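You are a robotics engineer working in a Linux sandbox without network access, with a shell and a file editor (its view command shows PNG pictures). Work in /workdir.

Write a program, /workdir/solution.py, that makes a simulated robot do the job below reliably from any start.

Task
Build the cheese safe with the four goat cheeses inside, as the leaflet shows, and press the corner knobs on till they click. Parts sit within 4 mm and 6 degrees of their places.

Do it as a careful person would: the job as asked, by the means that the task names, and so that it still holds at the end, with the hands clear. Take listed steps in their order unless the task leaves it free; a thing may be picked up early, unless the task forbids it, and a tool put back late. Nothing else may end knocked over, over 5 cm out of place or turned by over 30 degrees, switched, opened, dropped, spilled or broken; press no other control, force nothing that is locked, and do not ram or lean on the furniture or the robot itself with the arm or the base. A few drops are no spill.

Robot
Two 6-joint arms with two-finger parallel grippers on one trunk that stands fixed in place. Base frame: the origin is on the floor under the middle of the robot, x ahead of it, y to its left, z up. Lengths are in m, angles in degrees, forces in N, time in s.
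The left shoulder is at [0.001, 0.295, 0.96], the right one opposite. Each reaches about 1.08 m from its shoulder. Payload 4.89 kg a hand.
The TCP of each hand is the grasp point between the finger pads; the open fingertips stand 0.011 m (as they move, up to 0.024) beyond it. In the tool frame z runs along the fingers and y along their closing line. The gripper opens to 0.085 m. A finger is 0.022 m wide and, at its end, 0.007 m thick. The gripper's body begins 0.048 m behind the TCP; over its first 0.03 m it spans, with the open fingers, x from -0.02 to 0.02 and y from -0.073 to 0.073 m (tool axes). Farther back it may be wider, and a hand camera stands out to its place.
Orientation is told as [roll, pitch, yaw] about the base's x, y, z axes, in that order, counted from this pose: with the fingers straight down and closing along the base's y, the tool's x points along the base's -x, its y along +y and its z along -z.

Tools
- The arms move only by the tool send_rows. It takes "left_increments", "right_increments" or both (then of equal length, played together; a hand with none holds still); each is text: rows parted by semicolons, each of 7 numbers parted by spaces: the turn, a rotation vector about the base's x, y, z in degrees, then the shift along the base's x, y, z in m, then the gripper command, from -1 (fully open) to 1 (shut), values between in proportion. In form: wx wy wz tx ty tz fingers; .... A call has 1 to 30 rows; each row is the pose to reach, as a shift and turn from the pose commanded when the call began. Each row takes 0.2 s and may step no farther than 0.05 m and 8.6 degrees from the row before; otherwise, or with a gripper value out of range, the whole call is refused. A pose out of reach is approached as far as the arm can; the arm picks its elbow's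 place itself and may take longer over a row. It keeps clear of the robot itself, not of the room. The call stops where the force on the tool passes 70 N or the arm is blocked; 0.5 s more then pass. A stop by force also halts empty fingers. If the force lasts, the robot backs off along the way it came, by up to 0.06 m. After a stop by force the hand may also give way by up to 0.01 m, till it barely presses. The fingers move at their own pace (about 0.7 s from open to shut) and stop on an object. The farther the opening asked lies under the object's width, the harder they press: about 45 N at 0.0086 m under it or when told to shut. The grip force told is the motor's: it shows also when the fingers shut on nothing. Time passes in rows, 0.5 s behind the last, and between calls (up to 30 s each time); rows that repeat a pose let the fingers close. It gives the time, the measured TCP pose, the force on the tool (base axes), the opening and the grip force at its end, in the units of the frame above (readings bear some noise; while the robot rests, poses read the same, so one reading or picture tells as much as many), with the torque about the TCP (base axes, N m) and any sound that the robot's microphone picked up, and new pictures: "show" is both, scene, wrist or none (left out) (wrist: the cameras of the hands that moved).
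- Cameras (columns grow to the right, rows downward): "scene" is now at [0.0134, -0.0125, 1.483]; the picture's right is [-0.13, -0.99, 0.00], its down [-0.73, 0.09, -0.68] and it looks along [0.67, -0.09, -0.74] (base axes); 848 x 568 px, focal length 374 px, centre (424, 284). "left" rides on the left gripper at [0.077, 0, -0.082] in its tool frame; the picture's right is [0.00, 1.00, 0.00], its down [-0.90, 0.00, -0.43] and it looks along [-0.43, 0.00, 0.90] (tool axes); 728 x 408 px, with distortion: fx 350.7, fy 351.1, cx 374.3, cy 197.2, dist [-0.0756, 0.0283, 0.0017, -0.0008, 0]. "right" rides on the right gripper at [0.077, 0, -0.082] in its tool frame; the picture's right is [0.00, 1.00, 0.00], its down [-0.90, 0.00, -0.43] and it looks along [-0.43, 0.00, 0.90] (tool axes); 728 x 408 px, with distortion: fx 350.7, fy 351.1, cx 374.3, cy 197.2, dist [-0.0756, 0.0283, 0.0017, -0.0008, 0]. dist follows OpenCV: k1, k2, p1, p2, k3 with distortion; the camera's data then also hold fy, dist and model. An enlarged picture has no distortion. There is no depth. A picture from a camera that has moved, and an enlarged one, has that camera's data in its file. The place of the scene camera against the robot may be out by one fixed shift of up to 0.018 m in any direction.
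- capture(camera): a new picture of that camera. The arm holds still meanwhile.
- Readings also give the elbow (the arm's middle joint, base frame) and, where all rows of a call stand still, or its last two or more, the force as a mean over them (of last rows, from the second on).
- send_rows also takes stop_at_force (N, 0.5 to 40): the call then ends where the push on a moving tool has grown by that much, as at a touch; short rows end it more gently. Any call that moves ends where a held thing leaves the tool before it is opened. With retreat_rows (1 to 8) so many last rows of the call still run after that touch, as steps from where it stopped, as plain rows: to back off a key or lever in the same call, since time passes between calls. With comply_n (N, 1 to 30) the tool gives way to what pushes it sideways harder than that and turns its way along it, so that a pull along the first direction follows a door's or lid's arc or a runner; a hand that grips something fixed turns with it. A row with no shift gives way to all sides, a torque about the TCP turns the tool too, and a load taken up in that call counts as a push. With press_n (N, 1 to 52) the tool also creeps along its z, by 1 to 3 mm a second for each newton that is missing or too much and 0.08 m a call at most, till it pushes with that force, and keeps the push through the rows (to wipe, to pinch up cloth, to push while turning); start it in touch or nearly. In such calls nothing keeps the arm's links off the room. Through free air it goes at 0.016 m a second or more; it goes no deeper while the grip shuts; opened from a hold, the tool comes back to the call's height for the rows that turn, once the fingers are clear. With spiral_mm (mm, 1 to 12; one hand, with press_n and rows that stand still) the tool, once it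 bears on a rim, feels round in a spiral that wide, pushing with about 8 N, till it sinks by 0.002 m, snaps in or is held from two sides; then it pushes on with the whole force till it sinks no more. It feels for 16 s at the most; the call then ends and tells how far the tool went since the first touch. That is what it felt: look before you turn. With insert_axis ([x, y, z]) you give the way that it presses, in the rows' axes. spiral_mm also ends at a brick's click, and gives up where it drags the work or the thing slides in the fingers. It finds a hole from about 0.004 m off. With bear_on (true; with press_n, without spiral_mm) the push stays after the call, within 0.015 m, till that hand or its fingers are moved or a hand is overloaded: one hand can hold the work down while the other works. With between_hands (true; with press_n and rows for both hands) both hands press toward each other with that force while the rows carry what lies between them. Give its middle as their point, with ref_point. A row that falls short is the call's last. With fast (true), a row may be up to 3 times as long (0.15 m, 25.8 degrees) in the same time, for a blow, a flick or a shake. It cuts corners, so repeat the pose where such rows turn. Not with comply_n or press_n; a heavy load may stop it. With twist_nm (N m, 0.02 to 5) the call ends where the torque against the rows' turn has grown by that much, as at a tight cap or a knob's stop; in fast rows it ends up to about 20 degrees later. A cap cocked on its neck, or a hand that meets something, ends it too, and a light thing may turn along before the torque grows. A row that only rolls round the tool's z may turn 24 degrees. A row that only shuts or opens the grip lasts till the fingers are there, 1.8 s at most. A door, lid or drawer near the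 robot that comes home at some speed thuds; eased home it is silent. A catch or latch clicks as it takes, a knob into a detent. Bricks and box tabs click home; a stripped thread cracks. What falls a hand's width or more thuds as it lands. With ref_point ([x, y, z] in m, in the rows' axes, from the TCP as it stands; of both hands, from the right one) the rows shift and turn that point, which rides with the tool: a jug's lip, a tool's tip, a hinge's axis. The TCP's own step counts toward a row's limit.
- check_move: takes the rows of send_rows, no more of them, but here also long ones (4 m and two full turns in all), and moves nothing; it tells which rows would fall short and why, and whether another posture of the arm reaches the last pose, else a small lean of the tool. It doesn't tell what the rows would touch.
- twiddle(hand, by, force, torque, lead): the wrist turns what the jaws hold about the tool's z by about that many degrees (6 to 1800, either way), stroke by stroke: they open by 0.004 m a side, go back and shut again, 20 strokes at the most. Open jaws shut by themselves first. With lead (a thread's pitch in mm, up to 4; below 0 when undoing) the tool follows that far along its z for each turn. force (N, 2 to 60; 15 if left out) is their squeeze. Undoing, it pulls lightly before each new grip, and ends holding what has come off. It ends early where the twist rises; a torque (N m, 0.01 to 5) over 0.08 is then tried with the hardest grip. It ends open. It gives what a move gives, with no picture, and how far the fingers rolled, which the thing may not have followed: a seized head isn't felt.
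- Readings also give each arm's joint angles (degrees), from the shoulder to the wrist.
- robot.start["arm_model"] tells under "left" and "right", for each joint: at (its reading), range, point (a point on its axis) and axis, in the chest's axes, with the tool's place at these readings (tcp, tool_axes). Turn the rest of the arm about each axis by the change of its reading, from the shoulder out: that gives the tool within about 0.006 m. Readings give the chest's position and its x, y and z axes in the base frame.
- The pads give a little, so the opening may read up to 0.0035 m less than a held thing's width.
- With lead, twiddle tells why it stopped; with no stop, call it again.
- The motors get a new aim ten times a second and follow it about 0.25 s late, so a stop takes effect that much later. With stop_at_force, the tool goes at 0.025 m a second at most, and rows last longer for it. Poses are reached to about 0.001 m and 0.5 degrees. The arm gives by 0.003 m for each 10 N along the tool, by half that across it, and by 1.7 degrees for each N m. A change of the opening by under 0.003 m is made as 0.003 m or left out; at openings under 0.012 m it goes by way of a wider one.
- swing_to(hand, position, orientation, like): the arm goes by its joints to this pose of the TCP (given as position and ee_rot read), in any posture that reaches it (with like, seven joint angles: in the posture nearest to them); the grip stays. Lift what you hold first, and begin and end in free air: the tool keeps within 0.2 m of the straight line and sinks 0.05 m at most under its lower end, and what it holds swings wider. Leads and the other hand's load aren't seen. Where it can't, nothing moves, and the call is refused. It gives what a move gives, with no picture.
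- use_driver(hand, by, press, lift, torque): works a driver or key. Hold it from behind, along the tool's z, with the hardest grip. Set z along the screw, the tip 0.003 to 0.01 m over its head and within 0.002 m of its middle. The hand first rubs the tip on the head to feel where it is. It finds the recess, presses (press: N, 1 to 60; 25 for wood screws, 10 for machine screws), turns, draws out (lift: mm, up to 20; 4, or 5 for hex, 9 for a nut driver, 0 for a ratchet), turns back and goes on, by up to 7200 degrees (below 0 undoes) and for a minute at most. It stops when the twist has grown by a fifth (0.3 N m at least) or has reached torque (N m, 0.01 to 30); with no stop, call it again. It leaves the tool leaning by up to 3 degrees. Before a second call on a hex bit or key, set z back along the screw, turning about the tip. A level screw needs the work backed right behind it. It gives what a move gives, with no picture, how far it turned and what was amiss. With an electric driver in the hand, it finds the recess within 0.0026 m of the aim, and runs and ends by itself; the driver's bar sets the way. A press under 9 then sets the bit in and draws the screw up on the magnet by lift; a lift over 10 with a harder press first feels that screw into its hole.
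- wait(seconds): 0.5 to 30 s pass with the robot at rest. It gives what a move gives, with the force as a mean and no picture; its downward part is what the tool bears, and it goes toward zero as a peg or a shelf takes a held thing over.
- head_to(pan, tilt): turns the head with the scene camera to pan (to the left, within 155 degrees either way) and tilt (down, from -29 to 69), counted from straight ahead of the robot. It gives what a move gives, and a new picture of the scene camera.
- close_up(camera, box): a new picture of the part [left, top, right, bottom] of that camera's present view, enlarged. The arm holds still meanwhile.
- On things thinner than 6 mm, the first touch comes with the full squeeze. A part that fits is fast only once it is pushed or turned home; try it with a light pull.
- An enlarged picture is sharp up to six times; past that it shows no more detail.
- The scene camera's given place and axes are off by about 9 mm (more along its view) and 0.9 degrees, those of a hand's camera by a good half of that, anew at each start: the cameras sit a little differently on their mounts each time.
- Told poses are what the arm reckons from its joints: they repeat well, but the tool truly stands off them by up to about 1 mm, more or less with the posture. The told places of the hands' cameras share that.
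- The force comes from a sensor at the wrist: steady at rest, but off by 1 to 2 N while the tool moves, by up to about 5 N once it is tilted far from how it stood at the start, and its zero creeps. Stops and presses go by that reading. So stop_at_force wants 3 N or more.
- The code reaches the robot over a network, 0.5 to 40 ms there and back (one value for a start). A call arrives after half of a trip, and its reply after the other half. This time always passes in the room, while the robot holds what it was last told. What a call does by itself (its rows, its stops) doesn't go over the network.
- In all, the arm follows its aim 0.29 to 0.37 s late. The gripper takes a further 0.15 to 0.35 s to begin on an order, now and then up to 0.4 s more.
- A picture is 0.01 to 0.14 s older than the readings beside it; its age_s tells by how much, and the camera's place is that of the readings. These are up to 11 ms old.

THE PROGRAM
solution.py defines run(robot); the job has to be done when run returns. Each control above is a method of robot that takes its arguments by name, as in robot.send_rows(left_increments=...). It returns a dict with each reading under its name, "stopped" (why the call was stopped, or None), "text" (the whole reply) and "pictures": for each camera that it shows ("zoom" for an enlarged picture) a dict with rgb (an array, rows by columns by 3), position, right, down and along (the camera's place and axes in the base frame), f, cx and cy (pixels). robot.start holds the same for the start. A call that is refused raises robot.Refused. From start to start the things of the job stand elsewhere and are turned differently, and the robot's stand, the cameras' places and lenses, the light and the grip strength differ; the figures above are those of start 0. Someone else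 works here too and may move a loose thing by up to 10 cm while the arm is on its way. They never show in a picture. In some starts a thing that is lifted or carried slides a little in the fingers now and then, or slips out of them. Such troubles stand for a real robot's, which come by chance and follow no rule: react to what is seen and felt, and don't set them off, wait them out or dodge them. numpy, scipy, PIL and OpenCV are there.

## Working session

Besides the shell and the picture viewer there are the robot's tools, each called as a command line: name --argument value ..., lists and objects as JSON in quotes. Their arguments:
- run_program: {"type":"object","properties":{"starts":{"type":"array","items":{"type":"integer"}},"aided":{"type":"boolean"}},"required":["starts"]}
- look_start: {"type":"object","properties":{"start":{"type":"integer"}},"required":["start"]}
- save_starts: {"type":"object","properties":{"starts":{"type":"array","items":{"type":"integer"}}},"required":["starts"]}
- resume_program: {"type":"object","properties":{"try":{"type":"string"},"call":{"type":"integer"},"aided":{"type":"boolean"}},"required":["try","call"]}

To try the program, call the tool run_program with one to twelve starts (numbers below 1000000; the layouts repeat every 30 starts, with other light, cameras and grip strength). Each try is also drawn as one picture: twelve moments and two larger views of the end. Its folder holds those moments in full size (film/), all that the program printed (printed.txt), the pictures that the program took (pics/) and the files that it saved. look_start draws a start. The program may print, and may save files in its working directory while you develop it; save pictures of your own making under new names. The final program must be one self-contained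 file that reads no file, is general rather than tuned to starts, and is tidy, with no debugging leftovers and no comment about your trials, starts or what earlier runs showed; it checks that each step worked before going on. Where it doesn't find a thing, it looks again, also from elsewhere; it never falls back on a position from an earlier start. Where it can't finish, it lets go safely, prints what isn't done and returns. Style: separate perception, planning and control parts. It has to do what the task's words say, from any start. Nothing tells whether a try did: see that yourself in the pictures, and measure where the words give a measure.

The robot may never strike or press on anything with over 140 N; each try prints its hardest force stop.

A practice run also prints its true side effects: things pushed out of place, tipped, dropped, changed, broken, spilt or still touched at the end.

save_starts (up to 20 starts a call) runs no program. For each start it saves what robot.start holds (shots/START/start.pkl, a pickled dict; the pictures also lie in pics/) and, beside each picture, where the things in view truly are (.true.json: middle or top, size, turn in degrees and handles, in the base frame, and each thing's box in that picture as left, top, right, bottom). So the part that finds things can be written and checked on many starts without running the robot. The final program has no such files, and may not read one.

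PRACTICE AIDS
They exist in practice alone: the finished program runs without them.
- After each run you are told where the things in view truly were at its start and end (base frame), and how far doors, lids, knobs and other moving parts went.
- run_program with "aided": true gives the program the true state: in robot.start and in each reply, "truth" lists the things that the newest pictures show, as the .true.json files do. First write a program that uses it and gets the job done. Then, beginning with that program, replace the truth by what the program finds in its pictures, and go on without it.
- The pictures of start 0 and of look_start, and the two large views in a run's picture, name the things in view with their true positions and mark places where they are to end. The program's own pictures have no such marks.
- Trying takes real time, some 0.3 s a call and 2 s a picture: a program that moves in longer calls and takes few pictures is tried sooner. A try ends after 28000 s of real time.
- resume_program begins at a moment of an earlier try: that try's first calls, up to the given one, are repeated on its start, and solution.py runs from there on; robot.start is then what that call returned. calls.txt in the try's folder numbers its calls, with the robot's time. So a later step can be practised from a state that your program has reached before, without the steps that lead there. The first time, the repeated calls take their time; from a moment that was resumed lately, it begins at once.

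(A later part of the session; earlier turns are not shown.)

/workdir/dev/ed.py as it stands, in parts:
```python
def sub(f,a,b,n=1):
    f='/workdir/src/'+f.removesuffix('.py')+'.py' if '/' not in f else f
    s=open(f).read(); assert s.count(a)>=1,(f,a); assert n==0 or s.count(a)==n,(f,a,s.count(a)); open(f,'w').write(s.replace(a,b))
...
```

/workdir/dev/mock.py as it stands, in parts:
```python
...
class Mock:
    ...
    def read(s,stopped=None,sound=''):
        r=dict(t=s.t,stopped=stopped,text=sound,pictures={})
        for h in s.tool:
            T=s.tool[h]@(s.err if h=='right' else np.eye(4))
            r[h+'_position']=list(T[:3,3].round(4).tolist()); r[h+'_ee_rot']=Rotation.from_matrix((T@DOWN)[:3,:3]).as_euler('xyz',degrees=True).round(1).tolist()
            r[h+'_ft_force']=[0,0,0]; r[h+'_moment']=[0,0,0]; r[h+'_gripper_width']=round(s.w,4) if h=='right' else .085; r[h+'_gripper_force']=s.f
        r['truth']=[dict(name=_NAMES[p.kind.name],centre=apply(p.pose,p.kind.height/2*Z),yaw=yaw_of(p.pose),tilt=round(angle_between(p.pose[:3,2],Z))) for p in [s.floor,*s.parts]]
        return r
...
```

```bash
cd /workdir; cat src/42_rescue.py
```

```text
def gaps_to(shape, pose, tools, opening):
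    """How near the hand comes to a body in each of the tool's poses."""
    body, skin = Obstacles([(shape, pose)]), hand(opening).skin
    return np.concatenate([body.gaps(apply_each(some, skin), 0.02).min(axis=-1)
                           for some in np.array_split(tools, len(tools) // 1000 + 1)])


@functools.lru_cache(maxsize=None)
def catches(kind):
    """The grips for a fallen part, their slants, their approaches, and how unsafe each is."""
    catch, tip, options = kind.catch, fingertip(kind.hold.width), []
    slants = [(about(tip * Z, skew * X) @ shift(offset * Y), abs(skew) + 8000 * abs(offset))
              for skew in catch.skews for offset in catch.offsets]
    for place, lean, depth in itertools.product(catch.places, catch.leans, catch.depths):
        grip = backed_off(place @ leaning(0, lean), tip - depth)
        lever = np.linalg.norm(place[:3, 3] - kind.shape.centre)
        unsafety = 6000 * (catch.depths[0] - depth) + 300 * lever + (0 if kind.stand else 2 * max(abs(lean) - 60, 0))
        options += [(grip, slant, approach(kind, grip, slant), unsafety + risk) for slant, risk in slants]
    columns = [np.array(column) for column in zip(*options)]
    fitting = gaps_to(kind.body, np.eye(4), columns[2], catch.opening).min(axis=1) > 0
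    return [column[fitting] for column in columns]


TAKING_WAY = 0.085  # the straight way on which the other hand comes and goes


def wide_opening(kind):
    return kind.hold.width + 0.035


@functools.lru_cache(maxsize=None)
def side_grips(kind):
    """The grips, level or from a little above, with which the other hand leaves the top of a part free."""
    tools = np.array([backed_off(place @ leaning(0, lean), fingertip(kind.hold.width) - kind.catch.depths[0])
                      for place in kind.catch.places for lean in kind.catch.leans])
    usual, leans = grips(kind)
    room = [gaps_to(hand(kind.hold.opening), grip, tools, kind.hold.width) for grip in usual[:, leans == 0][:, 0]]
    camera_below = tools[:, 2, 0] < 0
    return tools[camera_below & (np.abs(lean_of(tools) - 75) < 16) & (np.median(room, axis=0) > 0.012)]


@functools.lru_cache(maxsize=None)
def attitudes():
    """The tool spun and leant in all ways, up to nearly level."""
    leans = [0 * X, *(lean * axis for lean in (20, 40, 60, 80) for axis in circle(1, 0, sides=12))]
    return np.array([turn(lean) @ leaning(spin, 0) for lean in leans for spin in range(0, 360, 20)])


@functools.lru_cache(maxsize=None)
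def tiptoes():
    """The shut hand, leant in all ways by up to 40 degrees, as it stands on the origin."""
    tools = attitudes()[lean_of(attitudes()) < 45]
    corners = apply_each(tools, fingers(0.0).corners)
    lowest = corners[..., 2] < corners[..., 2].min(axis=1, keepdims=True) + 0.001
    tools[:, :3, 3] = -np.mean(corners, axis=1, where=lowest[..., None])
    return tools


NEIGHBOURS = np.array(list(itertools.product((-1, 0, 1), repeat=3)))


def flood(start, tolls):
    """For each cell of a grid, the length of the shortest way from the start, with the tolls on it."""
    lengths = np.full(tolls.shape, 1e9)
    lengths[start] = 0
    strides = np.linalg.norm(NEIGHBOURS, axis=1).reshape(3, 3, 3)
    for _ in range(max(tolls.shape)):
        lengths = np.minimum(lengths, ndimage.grey_erosion(lengths, structure=-strides) + tolls)
    return lengths


def downhill(lengths, cell):
    """The indices of the cells on the way from this one back to the start of the flood."""
    cells = [cell]
    while lengths[tuple(cells[-1])] > 0:
        around = (cells[-1] + NEIGHBOURS).clip(0, np.subtract(lengths.shape, 1))
        around = around[lengths[tuple(around.T)] < lengths[tuple(cells[-1])]]
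        cells.append(around[np.argmin(lengths[tuple(around.T)] + np.linalg.norm(around - cells[-1], axis=1))])
    return tuple(np.transpose(cells))


class Rescue(Planner):
    """Plans how a fallen part gets upright again.

    A squat part is put down on the board the right way up. A tall one is given to the other hand, which holds it
    upright to be taken anew. A panel that lies flat is first dragged out over the edge of the board, and a post or
    the roof is first shoved into the open if the fingers can't get round it.
    """

    DRAG_OPENING = 0.06

    def __init__(self, kinematics, helper_kinematics, world):
        super().__init__(kinematics, world)
        self.helper = Planner(helper_kinematics, world)

    def catch(self, part, pose):
        """The best job that takes a part as it lies at the pose and lets it be set upright, or None."""
        kind, world = part.kind, self.world
        tools, slants, ways, unsafety = catches(kind)
        looks, entries, closings = np.moveaxis(pose @ ways, 1, 0)
        costs = unsafety + 0.5 * lean_of(closings) + self.strain([closings, looks, raised(closings, 0.08)], 61)
        costs += self.distrust(closings)
        ground, bodies = Obstacles([world.ground]), Obstacles([world.leaflet, *world.bodies(part), *world.helper])
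        skin = hand(kind.catch.opening).skin
        for stage, points in ((closings, skin), (closings, hand(kind.hold.width).skin), (entries, skin)):
            self.add_crowding(costs, stage, points, ground, 0.002, least=0.0003)
        for stage, wanted in ((closings, 0.008), (entries, 0.008), (looks, 0.014)):
            self.add_crowding(costs, stage, skin, bodies, wanted, least=0.001)
        possible = costs < self.IMPOSSIBLE
        between = bodies.gaps(apply_each(closings[possible], jaws(kind.catch.opening)), 0.001)
        costs[possible] += 400 * (between.min(axis=-1) < 0)
        note("catches", kind.name, int(np.sum(costs < self.IMPOSSIBLE)), costs.min())
        for index in np.argsort(costs)[:min(np.sum(costs < self.IMPOSSIBLE), 30)]:
            job = Job(part, tools[index], slant=slants[index])
            if (self.meeting(job) if kind.stand else self.rest(job)) is not None:
                note("catch", job, costs[index], closings[index])
                return job
        return None

    def removal(self, part):
        """A job that takes a knob like a ball, to put it down in the open as it lies; or None."""
        upright = shift(part.middle) @ inverse(KNOB.catch.places[0])
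        job = self.catch(part, upright) if part.kind is KNOB else None
        return job and replace(job, grip=inverse(part.pose) @ upright @ job.grip, seat=inverse(upright) @ part.pose)

    def rest(self, job):
        """The pose in which the part in hand is best put down, or None."""
        if not job.part.views:
            return job.part.pose
        return self.easiest(job, *(self.free_stands(job) if job.kind.stand else self.clear_places(job)))

    def any_rest(self, job):
        """A pose on a bare spot in which the part hangs under the upright hand, or None."""
        return self.easiest(job, *self.clear_places(replace(job, seat=DOWN @ inverse(job.grip))))

    def easiest(self, job, poses, costs):
        """Of these poses with their costs, that in which the part in hand is best let go; or None."""
        kind, world = job.kind, self.world
        if not len(poses):
            return None
        tools = poses @ job.grip
        costs += self.strain([tools, backed_off(tools, stand_off(kind)), raised(tools, 0.03)], 61)
        costs += 0.2 * lean_of(tools) + 0.05 * np.abs(self.kinematics.solve(tools)[1])
        costs[np.argsort(costs)[400:]] = self.IMPOSSIBLE
        bodies = Obstacles([world.leaflet, *world.bodies(job.part)])
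        for stage in (tools, backed_off(tools, stand_off(kind))):
            self.add_crowding(costs, stage, hand(job.opening).skin, bodies, 0.02, least=0.005)
        return poses[costs.argmin()] if costs.min() < self.IMPOSSIBLE else None

    def free_stands(self, job):
        """The poses of the part in hand in the empty stands of its kind, and their costs."""
        kind, world = job.kind, self.world
        stands = [stand for stand in world.stands if stand.kind is kind and not any(
            world.stands_in(other, stand) for other in world.loose if other is not job.part)]
        poses = [stand.pose @ turn(angle * Z) for stand in stands for angle in range(0, 360, kind.lookalike)]
        return np.array(poses), np.zeros(len(poses))

    def clear_places(self, job):
        """Poses on bare spots of the board from which the part in hand comes to rest if let go, and their costs."""
        kind, board, bodies = job.kind, self.world.board, Obstacles(self.world.bodies(job.part))
        spots = replace(board, pitch=0.03).grid().reshape(-1, 3)
        inside = -box(board.xs, board.ys, (-1, 1)).gap(apply(inverse(board.pose), spots))
        room = np.minimum(bodies.gaps(spots + 0.005 * Z, 0.2), inside) - kind.half_width
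        costs = 100 * np.linalg.norm(spots - job.part.middle, axis=1) - 1500 * np.minimum(room, 0.06)
        best = [index for index in np.argsort(costs)[:16] if room[index] > 0.005]
        options, lying = [], frame(job.seat[:3, :3], (0, 0, 0))
        for tilt in (0, 10, -10, 20, -20, 30, -30):
            pose = turn(tilt * (lying @ job.grip)[:3, 1]) @ lying
            part_low = apply(pose, kind.body.corners)[:, 2].min()
            hand_low = apply(pose @ job.grip, hand(kind.hold.width).corners)[:, 2].min()
            fall = max(part_low - hand_low, 0)
            pose = shift((fall - part_low) * Z - kind.body.middle(pose) * (X + Y)) @ pose
            options += [(shift(spots[index]) @ turn(spin * Z) @ pose, costs[index] + 3 * abs(tilt) + 4000 * fall)
                        for index in best for spin in range(0, 360, 20) if fall < 0.008]
        options = [option for option in options if bodies.gaps(apply(option[0], kind.body.corners), 0.01).min() > 0.004]
        return np.array([pose for pose, _ in options]), np.array([cost for _, cost in options])

    def meeting_place(self):
        """A point high over that end of the board which is on the other arm's side."""
        board = self.world.board
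        return apply(board.pose, (board.xs[0] + 0.14, np.mean(board.ys), 0.29))

    def meeting(self, job):
        """The part's pose and the other hand's grip for handing over the part in hand, or None."""
        kind, takes = job.kind, side_grips(job.kind)
        giving = [(kind.hold.width, job.grip, backed_off(takes, length), wide_opening(kind))
                  for length in (0, 0.03, 0.06)]
        leaving = [(job.opening, backed_off(job.grip, length), takes, kind.hold.width) for length in (0, 0.03)]
        room = np.min([gaps_to(hand(opening), *stage) for opening, *stage in giving + leaving], axis=0)
        takes, room = takes[room > 0.006], room[room > 0.006]
        if not len(takes):
            return None
        poses = attitudes() @ inverse(job.grip)
        poses[:, :3, 3] = self.meeting_place() - poses[:, :3, :3] @ kind.shape.centre
        givers, takers = poses @ job.grip, poses[:, None] @ takes
        costs = self.ease(self, givers)[:, None] + self.ease(self.helper, takers) + 3000 * (0.02 - room)
        costs += self.helper.distrust(takers)
        costs += 0.3 * np.abs(lean_of(takers) - 70) + (0.3 * lean_of(givers) + 0.1 * tilt_of(poses))[:, None]
        obstacles = self.obstacles(job.part)
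        for flat in np.argsort(costs, axis=None)[:min(np.sum(costs < self.IMPOSSIBLE), 60)]:
            i, j = np.unravel_index(flat, costs.shape)
            arm = self.obstacles(job.part, self.kinematics.bodies(givers[i], kind.hold.width)[1:])
            coming = np.array([takers[i, j], backed_off(takers[i, j], TAKING_WAY)])
            if (self.helper.clearance(coming, hand(wide_opening(kind)).skin, arm).min() > 0.015
                    and self.clearance(givers[i:i + 1], job.skin(), obstacles).min() > 0.015):
                note("meeting", costs[i, j], room[j], lean_of(givers[i]), lean_of(takers[i, j]), takes[j][:3, 3])
                return poses[i], takes[j]
        return None

    @staticmethod
    def ease(planner, tools):
        """How bad each pose is for an arm that is to move about there."""
        spins = planner.kinematics.solve(tools)[1]
        return planner.strain([tools, backed_off(tools, TAKING_WAY)], 101) + 0.1 * np.abs(spins)

    def showing(self, job, here, first_arm):
        """The other hand's route to where it holds its part about upright at the meeting place, or None."""
        upright = [shift(self.meeting_place() - job.kind.shape.centre) @ turn(yaw * Z) @ job.grip
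                   for yaw in range(0, 360, 15)]
        tools = np.array([tool @ turn(roll * Z) for tool in upright for roll in (0, 14, -14)])
        costs = self.ease(self.helper, tools) + 5 * tilt_of(tools @ inverse(job.grip))
        costs += [angle_between(tool[:3, 2], here[:3, 2]) for tool in tools]
        costs += [sum(150 * (turn_between(tool, earlier) < 25) for earlier in job.shown) for tool in tools]
        self.helper.add_crowding(costs, tools, job.skin(), self.obstacles(job.part), 0.025, least=0.01)
        best = tools[np.argsort(costs)[:min(np.sum(costs < self.IMPOSSIBLE), 10)]]
        return next(filter(None, (self.helper.carry_route(job, here, tool, first_arm) for tool in best)), None)

    def drag(self, part):
        """The tool's poses that drag a flat panel to where it can be caught, and its pose there; or None."""
        kind, board = part.kind, self.world.board
        if abs(part.pose[2, 1]) < 0.99 or not 0 < part.middle[2] - board.pose[2, 3] < 0.012:
            return None
        bodies = Obstacles([self.world.leaflet, *self.world.bodies(part)])
        middle = apply(inverse(board.pose), part.middle)
        xs, ys = (np.arange(round(100 * (low - at)), round(100 * (high - at))) / 100
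                  for (low, high), at in zip((board.xs, board.ys), middle))
        angles = np.arange(-90, 91, 7.5)
        moves = np.tile([about(part.middle, angle * Z) for angle in angles], (len(xs), len(ys), 1, 1, 1))
        moves[..., :3, 3] += xs[:, None, None, None] * board.pose[:3, 0] + ys[:, None, None] * board.pose[:3, 1]
        rim = kind.body.skin[(kind.body.skin[:, 1] > 0.003) & (kind.gauze.gap(kind.body.skin * (X + Z)) > 0.005)]
        gaps = bodies.gaps(apply_each(moves @ part.pose, rim), 0.01).min(axis=-1)
        corners = apply_each(inverse(board.pose) @ moves @ part.pose, kind.body.corners)
        overhangs = box(board.xs, board.ys, (-1, 1)).gap(corners).max(axis=-1)
        start = tuple(np.abs(values).argmin() for values in (xs, ys, angles))
        tolls = 1e5 * (0.01 - gaps) ** 2 + self.IMPOSSIBLE * (gaps < min(gaps[start] - 0.002, 0.001))
        lengths = flood(start, tolls + 1000 * np.maximum(overhangs - 0.03, 0))
        askew = (angles + yaw_of(inverse(board.pose) @ part.pose) + 45) % 90 - 45
        goals = np.argwhere((np.abs(overhangs - 0.027) < 0.005) & (np.abs(askew) <= 3.75) & (lengths < self.IMPOSSIBLE))
        on_top = backed_off(shift(part.middle + 0.002 * Z) @ attitudes()[:18], fingertip(self.DRAG_OPENING))
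        for goal in sorted(map(tuple, goals), key=lambda goal: lengths[goal])[:60:2]:
            tools = moves[downhill(lengths, goal)][::-1, None] @ on_top
            room = self.clearance(tools, hand(self.DRAG_OPENING).skin, bodies).min(axis=0)
            if room.max() > 0.005 and self.catch(part, moves[goal] @ part.pose):
                best = np.argmax(room - 1e-5 * np.abs(self.kinematics.solve(tools[0])[1]))
                return tools[:, best], moves[goal] @ part.pose
        return None



    def shove(self, part):
        """The tool's poses that shove a part straight to where it can be caught, and its pose there; or None."""
        kind, board = part.kind, self.world.board
        tops = apply(part.pose, np.reshape(kind.catch.presses, (-1, 3))) + 0.01 * Z
        if not 0.005 < np.max(tops[:, 2] - board.pose[2, 3], initial=0) < 0.026:
            return None
        bodies, area = Obstacles([self.world.leaflet, *self.world.bodies(part)]), box(board.xs, board.ys, (-1, 1))
        skin, lengthwise = hand(0.0).skin, unit((tops[1] - tops[0]) * (X + Y))
        starts = np.concatenate([shift(top) @ tiptoes() for top in tops])
        starts = starts[self.clearance(np.array([starts, raised(starts, 0.04)]), skin, bodies).min(axis=0) > 0.004]
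        ways = [lengthwise, -lengthwise, *circle(1, 0, sides=8) @ board.pose[:3, :3].T]
        for length, way in itertools.product(np.arange(0.04, 0.21, 0.02), ways if len(starts) else ()):
            moves = np.array([shift(step * way) for step in np.arange(0, length + 0.001, 0.01)])
            gaps = bodies.gaps(apply_each(moves @ part.pose, kind.body.skin), 0.01).min(axis=1)
            insides = -area.gap(apply(inverse(board.pose) @ moves[-1], tops))
            free = gaps.min() > min(gaps[0] - 0.003, 0) and insides.min() > 0
            if free and self.catch(part, moves[-3] @ part.pose):
                tools = moves[:, None] @ starts
                room = self.clearance(tools[::2], skin, bodies, 0.012).min(axis=0)
                if room.max() > 0.004:
                    note("shove", length, way, room.max())
                    return tools[:, np.argmax(room - 1e-4 * lean_of(starts))], moves[-1] @ part.pose
        return None
```

```bash
cd /workdir; cat src/60_build.py
```

```text
class Scout:
    """Takes the right hand's camera over the board, and keeps the world up to date by what it shows."""

    HEIGHT = 0.3
    # Places along the board, with the camera's heading and lean, from which it is overlooked.
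    STATIONS = ((0.03, 30, 10), (0.4, 45, 20), (0.28, 60, 10), (0.12, 135, 0), (-0.15, 165, 0), (-0.31, 105, 0),
                (-0.3, 45, 10))
    MORE_STATIONS = ((-0.1, 20, 10), (0.2, 10, 10), (0, 90, 0), (-0.4, 90, 0))
    SEARCH_ORDER = (ROOF, RACK, CHEESE, FRONT, PANEL, POST, KNOB)
    CLOSE_UP = np.array([150, 100])  # half the size of an enlarged part of the head's picture, in pixels

    def __init__(self, robot):
        self.robot = robot
        self.arm = Arm(robot, "right")
        self.head = self.world = self.planner = None

    def find_work(self):
        """The board, roughly, from the head's camera."""
        for direction in (None, (0, 45), (-30, 45), (30, 45)):
            reply = (self.robot.capture(camera="scene") if direction is None
                     else self.robot.head_to(pan=direction[0], tilt=direction[1]))
            self.head = View(reply["pictures"]["scene"])
            floor = find_floor(self.head)
            if floor is not None:
                return find_board([self.head], floor)
        raise Mishap("the safe's floor wasn't found")

    def travel(self, goal, opening, obstacles=None):
        skin = hand(max(opening, self.arm.opening)).skin
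        route = self.planner.route(self.arm.aim, goal, skin, obstacles or self.planner.obstacles())
        if route is None:
            raise Mishap("there is no free way for the hand")
        self.arm.opening = opening
        self.arm.move(*route.rows)

    def look_at(self, target, heading, lean, height=HEIGHT):
        """A view of the target, from above whatever is missing and may stand there."""
        planner, obstacles = self.planner, self.planner.obstacles(extra=self.world.unknown())
        for height in (height, self.HEIGHT):
            goal = planner.viewpoint(target, yaw_of(self.world.board.pose) + heading, lean, obstacles, height)
            if goal is not None:
                above = planner.clearance(self.arm.aim[None], hand(FULL_OPENING).skin, obstacles)[0] > 0
                self.travel(goal, FULL_OPENING, obstacles if above else None)
                return self.arm.look()
        raise Mishap("the board can't be overlooked")

    def overlook(self, along, heading, lean):
        return self.look_at(apply(self.world.board.pose, along * X), heading, lean)

    def look_from_head(self, target):
        """An enlarged view of the target from the head's camera."""
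        middle = self.head.project(target).clip(self.CLOSE_UP, self.head.size - self.CLOSE_UP).astype(int)
        reply = self.robot.close_up(camera="scene", box=np.r_[middle - self.CLOSE_UP, middle + self.CLOSE_UP].tolist())
        arm = self.planner.kinematics.bodies(self.arm.pose, round(self.arm.width, 3))
        view = View(reply["pictures"]["zoom"], self.head.mount, arm)
        self.world.align([view])
        return view

    def calibrate_head(self, seemed):
        """Sets the true mount of the head's camera, in whose picture the safe's floor seemed to be at a pose."""
        head = self.head
        head.mount = inverse(head.told) @ shift((self.world.floor - seemed)[:3, 3]) @ head.told
        self.world.align([head], (0.03, 0.03, 0.03, 2, 2, 2), (0.012, 0.006, 0.003, 0.002))

    def calibrate(self, views):
        """Measures the safe's floor, and by it the true place of the hand's camera."""
        for view in views:
            floor = find_floor(view)
            if floor is not None:
                fit = calibrate(FLOOR.shape, floor, views)
                self.arm.mount = views[0].mount
                note("mount", self.arm.mount, fit)
                if fit.convincing:
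                    return levelled(fit.pose)
        raise Mishap("the safe's floor couldn't be measured from near by")

    def survey(self):
        """Finds the board, the safe's floor and all the parts, and learns their colours."""
        rough = self.find_work()
        self.world = world = World(rough)
        self.planner = Rescue(Kinematics(self.robot.start, "right"), Kinematics(self.robot.start, "left"), world)
        views = [self.overlook(*station) for station in self.STATIONS]
        world.set_board(find_board(views, self.calibrate(views)))
        for station in (*self.MORE_STATIONS, None):
            for kind in self.SEARCH_ORDER:
                if kind in (ROOF, POST):
                    world.align(views)
                world.search(kind, views)
            if world.read_label(views) and not world.unknown() or station is None:
                break
            views.append(self.overlook(*station))
        world.palette = Palette(views, world.scenery())
        self.calibrate_head(rough.pose)
        note("surveyed", world)

    def look_for(self, kind):
        """Looks for the missing parts of a kind: first where one was last seen, then all over the board."""
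        world, origin = self.world, self.world.last_seen
        along = apply(inverse(world.board.pose), origin[:3, 3])[0]
        stations = sorted(self.STATIONS + self.MORE_STATIONS, key=lambda station: abs(station[0] - along))
        stations = [(along, heading, 10) for heading in (160, 90, 20)] + stations
        views = []
        for first in range(0, len(stations), 3):
            views += [self.overlook(*station) for station in stations[first:first + 3]]
            world.align(views[first:])
            world.notice_knocks(kind, views[first:])
            for part in world.suspects(kind, views):
                world.loose.append(part)
                if not self.inspect(part, origin):
                    world.loose.remove(part)
                elif not world.missing(kind):
                    return

    def inspect(self, part, origin):
        """Measures a part that may lie any way up from two sides; tells whether it is there."""
        height, views = 0.1 + 1.2 * part.kind.shape.radius, []
        for headings in ((10, 110), (60, 160)):
            views += [self.look_at(part.middle, heading, 15, height) for heading in headings]
            witnesses = self.world.measure_fallen(part, views, origin)
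            if witnesses != 1:
                break
        return witnesses > 1

    def review(self, kind):
        """Looks from above at where the safe stands, and at which parts of this kind are in it."""
        for heading in (60, 120, 15):
            along = apply(inverse(self.world.board.pose), self.world.floor[:3, 3])[0]
            views = [self.overlook(along, heading, 0)]
            fit = self.world.measure_safe(views)
            if fit.convincing:
                self.world.take_stock(kind, fit.pose, views)
                return
        raise Mishap("the safe isn't to be found")


class Builder(Scout):
    """Carries out the leaflet's steps, and checks each."""

    PARKED = shift((0.35, 0.55, 1.2)) @ DOWN
    # For each new look at a part that hasn't gone in: where around its place it is tried.
    PROBES = (((0, 0),), ((0, 0), (1.5, 0), (-1.5, 0), (0, 1.5), (0, -1.5)),
              ((0, 0), (1.7, 1.7), (-1.7, -1.7), (1.7, -1.7), (-1.7, 1.7), (3, 0), (-3, 0), (0, 3), (0, -3)),
              ((0, 0),))
    PATIENCE = 3  # how often the same mishap may recur with one kind of part

    def __init__(self, robot):
        super().__init__(robot)
        self.helper = Arm(robot, "left")
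        self.job = None     # the job whose part is in the right hand
        self.offer = None   # the job whose part is in the left hand
        self.dropped = False  # whether a part has fallen since the cheeses were last seen in their places

    def build(self):
        self.helper.move(self.PARKED)
        self.survey()
        for kind in LEAFLET_STEPS:
            self.fill(kind)
        self.review(KNOB)
        self.fill(KNOB)
        self.secure_knobs()

    def unfinished(self):
        """The parts that aren't in their places, in words."""
        counts = [(kind, len(self.world.free_slots(kind) if self.world else kind.slots)) for kind in LEAFLET_STEPS]
        return ", ".join(f"{count} x {kind.name}" for kind, count in counts if count)

    def fill(self, kind):
        """Puts in all the parts of one kind."""
        mishaps = collections.Counter()
        while self.world.free_slots(kind):
            note("checkpoint", self)
            try:
                self.place(self.pick(kind))
            except Mishap as mishap:
                mishaps[str(mishap)] += 1
                if mishaps[str(mishap)] > self.PATIENCE:
                    raise
                print(f"Trying again: {mishap}.")
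                note("mishap", str(mishap))
                with contextlib.suppress(Mishap):
                    self.let_go()
                    self.review(kind)
            else:
                if self.dropped and kind in (POST, PANEL, FRONT):
                    self.tidy_cheeses()

    def tidy_cheeses(self):
        """Puts back those cheeses that a falling part has knocked off their places."""
        self.dropped = False
        try:
            self.review(CHEESE)
            self.fill(CHEESE)
        except Mishap as mishap:
            print(f"Going on although {mishap}.")
            self.let_go()

    def give_up(self):
        """Frees both hands, and takes them away from the work."""
        with contextlib.suppress(Mishap):
            self.let_go()
        with contextlib.suppress(Mishap):
            self.overlook(*self.STATIONS[0])
        if self.offer:
            self.helper.play(self.planner.helper.lowest(self.offer, self.helper.aim), stop_at_force=3)
            with contextlib.suppress(Mishap):
                self.open_helper(self.offer)
                self.park_helper()

    # ---- Taking a part ----

    def pick(self, kind):
        """Takes a loose part of this kind so that it can be put in, and returns that job."""
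        for _ in range(12):
            job = self.next_job(kind)
            if job and self.sight(job) and self.grasp(job):
                if self.offer:
                    self.open_helper(self.offer)
                    self.park_helper()
                if job.slot is not None:
                    return job
                if kind.stand:
                    self.hand_over(job)
                else:
                    self.set_down(job, self.planner.rest(job))
        raise Mishap(f"no {kind.name} could be taken")

    def next_job(self, kind):
        """What to take next: the part in the other hand, else a fallen one, else one that stands; or None as yet."""
        world, planner = self.world, self.planner
        if self.offer:
            part = self.present(self.offer)
            return planner.choose([part], self.arm.aim) or planner.catch(part, part.pose)
        self.park_helper()
        if world.missing(kind):
            self.look_for(kind)
        fallen = [part for part in world.loose_parts(kind) if part.views]
        for part in fallen:
            job = planner.choose([part], self.arm.aim) or planner.catch(part, part.pose) or planner.removal(part)
            if job or self.drag(part):
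                return job
        standing = [part for part in world.loose_parts(kind) if not part.views]
        job = planner.choose(standing, self.arm.aim)
        if job is None and standing:
            self.treat_as_fallen(standing[0])
        elif job is None:
            for part in fallen:
                world.lose(part)
            raise Mishap(f"a {kind.name} " + ("can't be reached" if fallen else "isn't to be found"))
        return job

    def sight(self, job):
        """Goes before the part and measures it from there; tells whether all is as the job was planned for."""
        look, _, expected = job.approach()
        self.travel(look, job.opening)
        view = self.arm.look()
        found = self.world.measure_loose(job.part, view)
        closing = job.approach()[2]
        as_planned = distance(expected, closing) < 0.006 and turn_between(expected, closing) < 8
        return not self.world.notice_moves([view], job.part) and found and as_planned

    def grasp(self, job):
        """Goes down round the part and closes the fingers; tells whether they hold it."""
        arm, (look, entry, closing) = self.arm, job.approach()
        arm.play(backed_off(look, -0.02), entry, closing, stop_at_force=4)
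        if distance(arm.pose, closing) > 0.025:  # too far out for the fingers to have met the part
            arm.play(entry, closing, stop_at_force=4)
        if distance(arm.pose, closing) < 0.003 and arm.grip(job):
            rotation, vector = difference(np.eye(4), inverse(closing) @ arm.pose)
            job.grip = job.grip @ displaced(np.eye(4), rotation * Y, vector * (X + Z))
            self.job = job
            return True
        note("missed", job, closing)
        self.planner.misses.append(closing)
        arm.opening = job.opening
        arm.move(arm.aim, shift((entry - closing)[:3, 3]) @ arm.aim, look)
        if job.part.views:
            self.world.lose(job.part)
        else:
            self.world.measure_loose(job.part, arm.look())
        return False

    def release(self, job, goal=None):
        """Opens the fingers and draws the hand back along them."""
        self.job = None
        self.arm.open_and_leave(job.opening, backed_off(self.arm.aim, stand_off(job.kind)) if goal is None else goal)

    def let_go(self):
        """Frees the right hand; a part that it still holds is set down, upright if that can be done."""
        arm, job, planner = self.arm, self.job, self.planner
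        with contextlib.suppress(Mishap):
            self.park_helper()
        for place_for in (planner.rest, planner.any_rest):
            if self.job and arm.holds(job):
                with contextlib.suppress(Mishap):
                    self.set_down(job, place_for(job))
        if self.job:
            self.job, self.dropped = None, True
            self.world.lose(job.part, under=arm.pose @ inverse(job.grip))
            if arm.holds(job):
                arm.play(planner.lowest(job, arm.aim), stop_at_force=3)
                self.release(job)

    # ---- Setting a fallen part upright ----

    def set_down(self, job, pose):
        """Puts the part in hand down at a pose, from where it can be taken anew."""
        arm, world, part = self.arm, self.world, job.part
        if pose is None:
            raise Mishap(f"there is no place for the {job.kind.name}")
        lift = self.planner.lift(part, pose)
        self.carry(job, raised(pose @ job.grip, lift))
        propped = any(world.stands_in(Part(job.kind, pose), stand) for stand in world.stands)
        if propped:
            self.check_grip(job, arm.look())
            self.lower(job, pose @ job.grip, lift - HOVER, self.PROBES[1])
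        else:
            arm.push_down(pose @ job.grip, 3)
        if tilt_of(pose) > 45 or job.kind.stand and not propped:
            world.lose(part, under=pose)
        elif pose is not part.pose:
            part.pose, part.views = at_height(levelled(pose), world.board.pose), ()
        self.release(job)

    def treat_as_fallen(self, part):
        """Measures a part anew as one that may lie any way up, and may be caught in any way."""
        part.views = ()
        if not self.inspect(part, part.pose):
            self.world.lose(part)

    def drag(self, part):
        """Slides a lying part under the fingertips to where it can be caught, if there is a way; tells if it tried."""
        arm, planner, is_panel = self.arm, self.planner, bool(part.kind.gauze)
        plan = planner.drag(part) if is_panel else planner.shove(part)
        if plan is None:
            return False
        tools, goal = plan
        self.travel(raised(tools[0], 0.04), planner.DRAG_OPENING * is_panel)
        arm.move(raised(tools[0], HOVER))
        arm.push_down(tools[0], 4)
        arm.play(*(at_height(tool, arm.aim) for tool in tools[1:]), press_n=5 if is_panel else 8)
        arm.move(raised(arm.aim, 0.04))
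        part.pose = goal
        self.treat_as_fallen(part)
        return True

    def hand_over(self, job):
        """Gives the part in the right hand to the left one."""
        for _ in range(4):
            meeting, planned_grip = self.planner.meeting(job), job.grip
            if meeting is None:
                break
            pose, grip = meeting
            self.carry(job, pose @ job.grip)
            self.check_grip(job, self.arm.look())
            if distance(job.grip, planned_grip) < 0.004:
                if self.take_over(Job(job.part, grip), self.arm.pose @ inverse(job.grip)):
                    self.release(job)
                    return
                self.planner.helper.misses.append(pose @ grip)
        raise Mishap(f"the {job.kind.name} can't be handed over")

    def take_over(self, offer, pose):
        """Has the left hand grip a part that is held at a pose; tells whether it does, or is parked again."""
        helper, tool = self.helper, pose @ offer.grip
        with contextlib.suppress(Mishap):
            self.move_helper(backed_off(tool, TAKING_WAY), wide_opening(offer.kind))
            if helper.play(tool, stop_at_force=4) and distance(helper.pose, tool) < 0.003 and helper.grip(offer):
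                self.offer, offer.part.pose = offer, pose
                self.mind_helper()
                return True
            self.open_helper(offer)
        note("not taken", helper.readings["text"])
        self.park_helper()
        return False

    def present(self, offer):
        """Has the left hand hold its part upright for the right one, each time in another way. Returns the part."""
        helper, world, part = self.helper, self.world, offer.part
        world.lose(part)
        world.loose.append(part)
        self.overlook(*self.STATIONS[0])
        route = self.planner.showing(offer, helper.aim, self.arm_bodies())
        if route:
            helper.play(*route.rows)
            offer.shown.append(route.rows[-1])
            self.mind_helper()
        part.pose = helper.pose @ inverse(offer.grip)
        if not helper.holds(offer):
            self.offer, self.dropped = None, True
            world.lose(part, under=part.pose)
            raise Mishap(f"the {part.kind.name} has slipped out of the fingers")
        part.views = (self.look_from_head(part.middle),)
        if self.inspect(part, part.pose):
            offer.grip = inverse(part.pose) @ helper.pose
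        part.pose = helper.pose @ inverse(offer.grip)
        return part

    def arm_bodies(self):
        """The right arm with what it holds, for the left one to keep clear of."""
        held = [(self.job.kind.body, self.arm.pose @ inverse(self.job.grip))] if self.job else []
        return self.planner.kinematics.bodies(self.arm.pose, round(self.arm.width, 3)) + held

    def mind_helper(self):
        """Tells the world where the left arm is, for the right one to keep clear of."""
        helper = self.helper
        bodies = self.planner.helper.kinematics.bodies(helper.pose, round(helper.width, 3))
        self.world.helper = bodies if distance(helper.pose, self.PARKED) > 0.01 else []

    def move_helper(self, goal, opening):
        self.world.helper = []
        obstacles = self.planner.obstacles(extra=self.arm_bodies())
        route = self.planner.helper.route(self.helper.aim, goal, hand(opening).skin, obstacles)
        try:
            if route is None:
                raise Mishap("there is no free way for the other hand")
            self.helper.opening = opening
            self.helper.move(*route.rows)
        finally:
            self.mind_helper()

    def open_helper(self, offer):
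        """Opens the left hand and draws it back along its fingers."""
        self.offer = None
        self.helper.open_and_leave(wide_opening(offer.kind), backed_off(self.helper.aim, TAKING_WAY))

    def park_helper(self):
        """Takes the left hand out of the way, unless it holds a part."""
        if not self.offer and distance(self.helper.pose, self.PARKED) > 0.01:
            self.move_helper(self.PARKED, self.helper.opening)

    # ---- Putting a part in ----

    def place(self, job):
        """Carries the part in hand to its slot, puts it in, and checks that it sits there."""
        arm, world, kind = self.arm, self.world, job.kind
        self.carry(job, job.hover(world.floor))
        arm.sounds["snap"], finish = 0, self.click_on if kind is KNOB else self.press_home
        for probes in self.PROBES:
            seated = self.line_up(job)
            if self.lower(job, seated, kind.travel, probes if kind.travel else probes[:1]) and finish(job, seated):
                break
            arm.move(*steps(arm.aim, raised(seated, entry_height(kind)), 0.01), job.hover(world.floor))
        else:
            raise Mishap(f"the {kind.name} doesn't go in")
        world.lose(job.part)
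        world.built.append((kind, job.slot))
        self.release(job)
        views = [arm.look()]
        fit = world.measure_safe(views)
        world.take_stock(kind, fit.pose if fit.convincing else world.floor, views)
        if (kind, job.slot) not in world.built:
            raise Mishap(f"the {kind.name} didn't stay in its place")

    def carry(self, job, goal):
        """Lifts the part clear of what it stands in, and takes it to the goal."""
        arm = self.arm
        for _ in range(3):
            lifted = raised(arm.aim, self.planner.lift(job.part, arm.aim @ inverse(job.grip)))
            route = self.planner.carry_route(job, lifted, goal)
            if route is None:
                raise Mishap(f"there is no free way for the {job.kind.name}")
            if arm.play(*steps(arm.aim, lifted, 0.008), lifted, *route.rows, goal):
                return
            self.check_grip(job, arm.look())
        raise Mishap(f"the arm was {arm.readings['stopped']}")

    def check_grip(self, job, view):
        """Makes sure that the part is still in the hand, and measures how it sits there.

        The hand's camera sees a post or a panel steeply from above, so the head's one looks at these too.
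        """
        if not self.arm.holds(job):
            raise Mishap(f"the {job.kind.name} has slipped out of the fingers")
        tool, views = self.arm.pose, [view]
        if job.kind.stand:
            views.append(self.look_from_head((tool @ inverse(job.grip))[:3, 3]))
        while views:
            fit = measure_held(job.kind, job.grip, tool, views, self.world.bodies(job.part))
            note("held", job, fit, tool, self.world)
            if fit.convincing and fit.witnesses(0) == len(fit.shown):
                job.grip = inverse(fit.pose) @ tool
                return
            views.pop()

    def line_up(self, job):
        """Holds the part over its place by what the camera shows of both. Returns the tool's pose at the seat."""
        arm, world = self.arm, self.world
        for _ in range(4):
            view = arm.look()
            safe = world.measure_safe([view], job.part, [(job.kind.body, arm.pose @ inverse(job.grip))])
            self.check_grip(job, view)
            note("safe", safe, job, arm.pose)
            if safe.quality < 0.5:
                raise Mishap("the safe isn't where it was")
            hover = job.hover(safe.pose)
            rotation, vector = difference(arm.pose, hover)
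            if np.linalg.norm(vector) < 0.005 and np.linalg.norm(rotation) < 2:
                break
            self.carry(job, hover)
        return safe.pose @ job.seat @ job.grip

    def lower(self, job, seated, travel, probes):
        """Lowers the part at each probe (mm aside) in turn; tells whether it got past the rim of its place."""
        arm, kind = self.arm, job.kind
        if np.linalg.norm((arm.aim - seated)[:2, 3]) > 0.01:
            arm.move(at_height(seated, arm.aim))
        for probe in probes:
            gap = arm.push_down(shift(self.world.floor[:3, :2] @ probe / 1000) @ seated, kind.force)
            note("gap", kind.name, probe, gap)
            if not arm.holds(job):
                raise Mishap(f"the {kind.name} has slipped out of the fingers")
            if gap < max(travel - 0.004, 0.0025):
                return True
            arm.move(raised(arm.aim, 0.006))
        return False

    def press_home(self, job, seated):
        """Presses the part on where it stands a little proud, and tells whether it is at its seat."""
        arm, kind = self.arm, job.kind
        gap = arm.pose[2, 3] - seated[2, 3]
        if kind.travel and 0.0015 < gap < 0.016:
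            gap = arm.push_down(at_height(arm.aim, seated), kind.press)
            note("pressed", kind.name, gap)
        return gap < 0.003

    def click_on(self, job, seated):
        """Makes a knob click. Where the fingers slid on it first, their shut tips press it on."""
        arm = self.arm
        if arm.sounds["snap"]:
            return True
        if arm.pose[2, 3] - seated[2, 3] > 0.0035:
            return False
        top = apply(self.world.floor @ job.seat, KNOB.height * Z)
        on_top = backed_off(frame(arm.aim[:3, :3], top), fingertip(0.0))
        self.world.lose(job.part, under=on_top)
        self.release(job, raised(on_top, HOVER))
        arm.set_opening(0.0)
        self.press_knob(on_top)
        return True

    def press_knob(self, on_top):
        gap = self.arm.push_down(on_top, KNOB.press)
        note("pressed from above", gap, self.arm.sounds)
        if not self.arm.sounds["snap"] and gap > 0.002:
            self.arm.move(backed_off(self.arm.aim, 0.03))
            raise Mishap("a knob doesn't click")

    def secure_knobs(self):
        """Presses those knobs again that may not be home: all of them if one was heard to come loose."""
        for slot in range(len(KNOB.slots)) if self.arm.sounds["pop"] else self.world.proud:
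            on_top = self.planner.knob_press(slot)
            if on_top is None:
                raise Mishap("a knob can't be pressed")
            self.travel(raised(on_top, 2 * HOVER), 0.0)
            self.arm.sounds["snap"] = 0
            self.press_knob(on_top)
            self.arm.move(raised(on_top, 4 * HOVER))


def run(robot):
    builder = Builder(robot)
    try:
        builder.build()
    except Mishap as mishap:
        print(f"Stopped because {mishap}.")
        if builder.world:
            builder.give_up()
    else:
        if not builder.unfinished():
            print("The cheese safe is built.")
    if builder.unfinished():
        print(f"Not in place: {builder.unfinished()}.")
```

```bash
cd /workdir; export OMP_NUM_THREADS=1 OPENBLAS_NUM_THREADS=1
python - <<'E'
exec(open('/workdir/dev/ed.py').read())
sub('42_rescue.py','''        return None



    def shove''','''        return None

    def shove''') if False else None
import re
p='/workdir/src/42_rescue.py'
s=open(p).read()
s=s.replace("        return None\n\n\n\n    def shove","        return None\n\n    def shove")
open(p,'w').write(s)
E
python dev/build.py final; python dev/lint.py; wc -l solution.py; awk 'length>120{print FILENAME": "FNR": "length}' solution.py; grep -n "note(\|truth\|open(" solution.py | head; python -m pyflakes solution.py 2>/dev/null | head; cat dev/lint.py | head -40
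```

```text
2886 lines
unused local snap score
undefined set()
long []
2886 solution.py
import ast,re,collections,builtins
s=open('/workdir/solution.py').read(); t=ast.parse(s)
words=collections.Counter(re.findall(r'[A-Za-z_]\w*',re.sub(r'""".*?"""','',s,flags=re.S)))
for n in ast.walk(t):
    if isinstance(n,(ast.FunctionDef,ast.ClassDef)) and words[n.name]<2 and not n.name.startswith('__') and n.name!='run': print('unused def',n.name)
    if isinstance(n,ast.FunctionDef):
        st={m.id for m in ast.walk(n) if isinstance(m,ast.Name) and isinstance(m.ctx,ast.Store)}|{a.arg for a in n.args.args}
        ld={m.id for m in ast.walk(n) if isinstance(m,ast.Name) and isinstance(m.ctx,ast.Load)}
        for v in st-ld-{'_','self'}: print('unused local',n.name,v)
for n in t.body:
    if isinstance(n,ast.Assign):
        for m in ast.walk(n):
            if isinstance(m,ast.Name) and isinstance(m.ctx,ast.Store) and words[m.id]<2: print('unused global',m.id)
    if isinstance(n,(ast.Import,ast.ImportFrom)):
        for a in n.names:
            if words[(a.asname or a.name)]<2: print('unused import',a.name)
attrs=collections.Counter(m.attr for m in ast.walk(t) if isinstance(m,ast.Attribute) and isinstance(m.ctx,ast.Load))
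for m in ast.walk(t):
    if isinstance(m,ast.Attribute) and isinstance(m.ctx,ast.Store) and not attrs[m.attr]: print('attr never read',m.attr)
defined={m.id for m in ast.walk(t) if isinstance(m,ast.Name) and isinstance(m.ctx,ast.Store)}|{a.arg for m in ast.walk(t) if isinstance(m,ast.arguments) for a in [*m.args,*m.kwonlyargs,*filter(None,[m.vararg,m.kwarg])]}|{m.name for m in ast.walk(t) if isinstance(m,(ast.FunctionDef,ast.ClassDef,ast.ExceptHandler))}|{a.asname or a.name for m in ast.walk(t) if isinstance(m,(ast.Import,ast.ImportFrom)) for a in m.names}|set(dir(builtins))
print('undefined',{m.id for m in ast.walk(t) if isinstance(m,ast.Name)}-defined)
print('long',[i+1 for i,l in enumerate(s.split('\n')) if len(l)>120])
```

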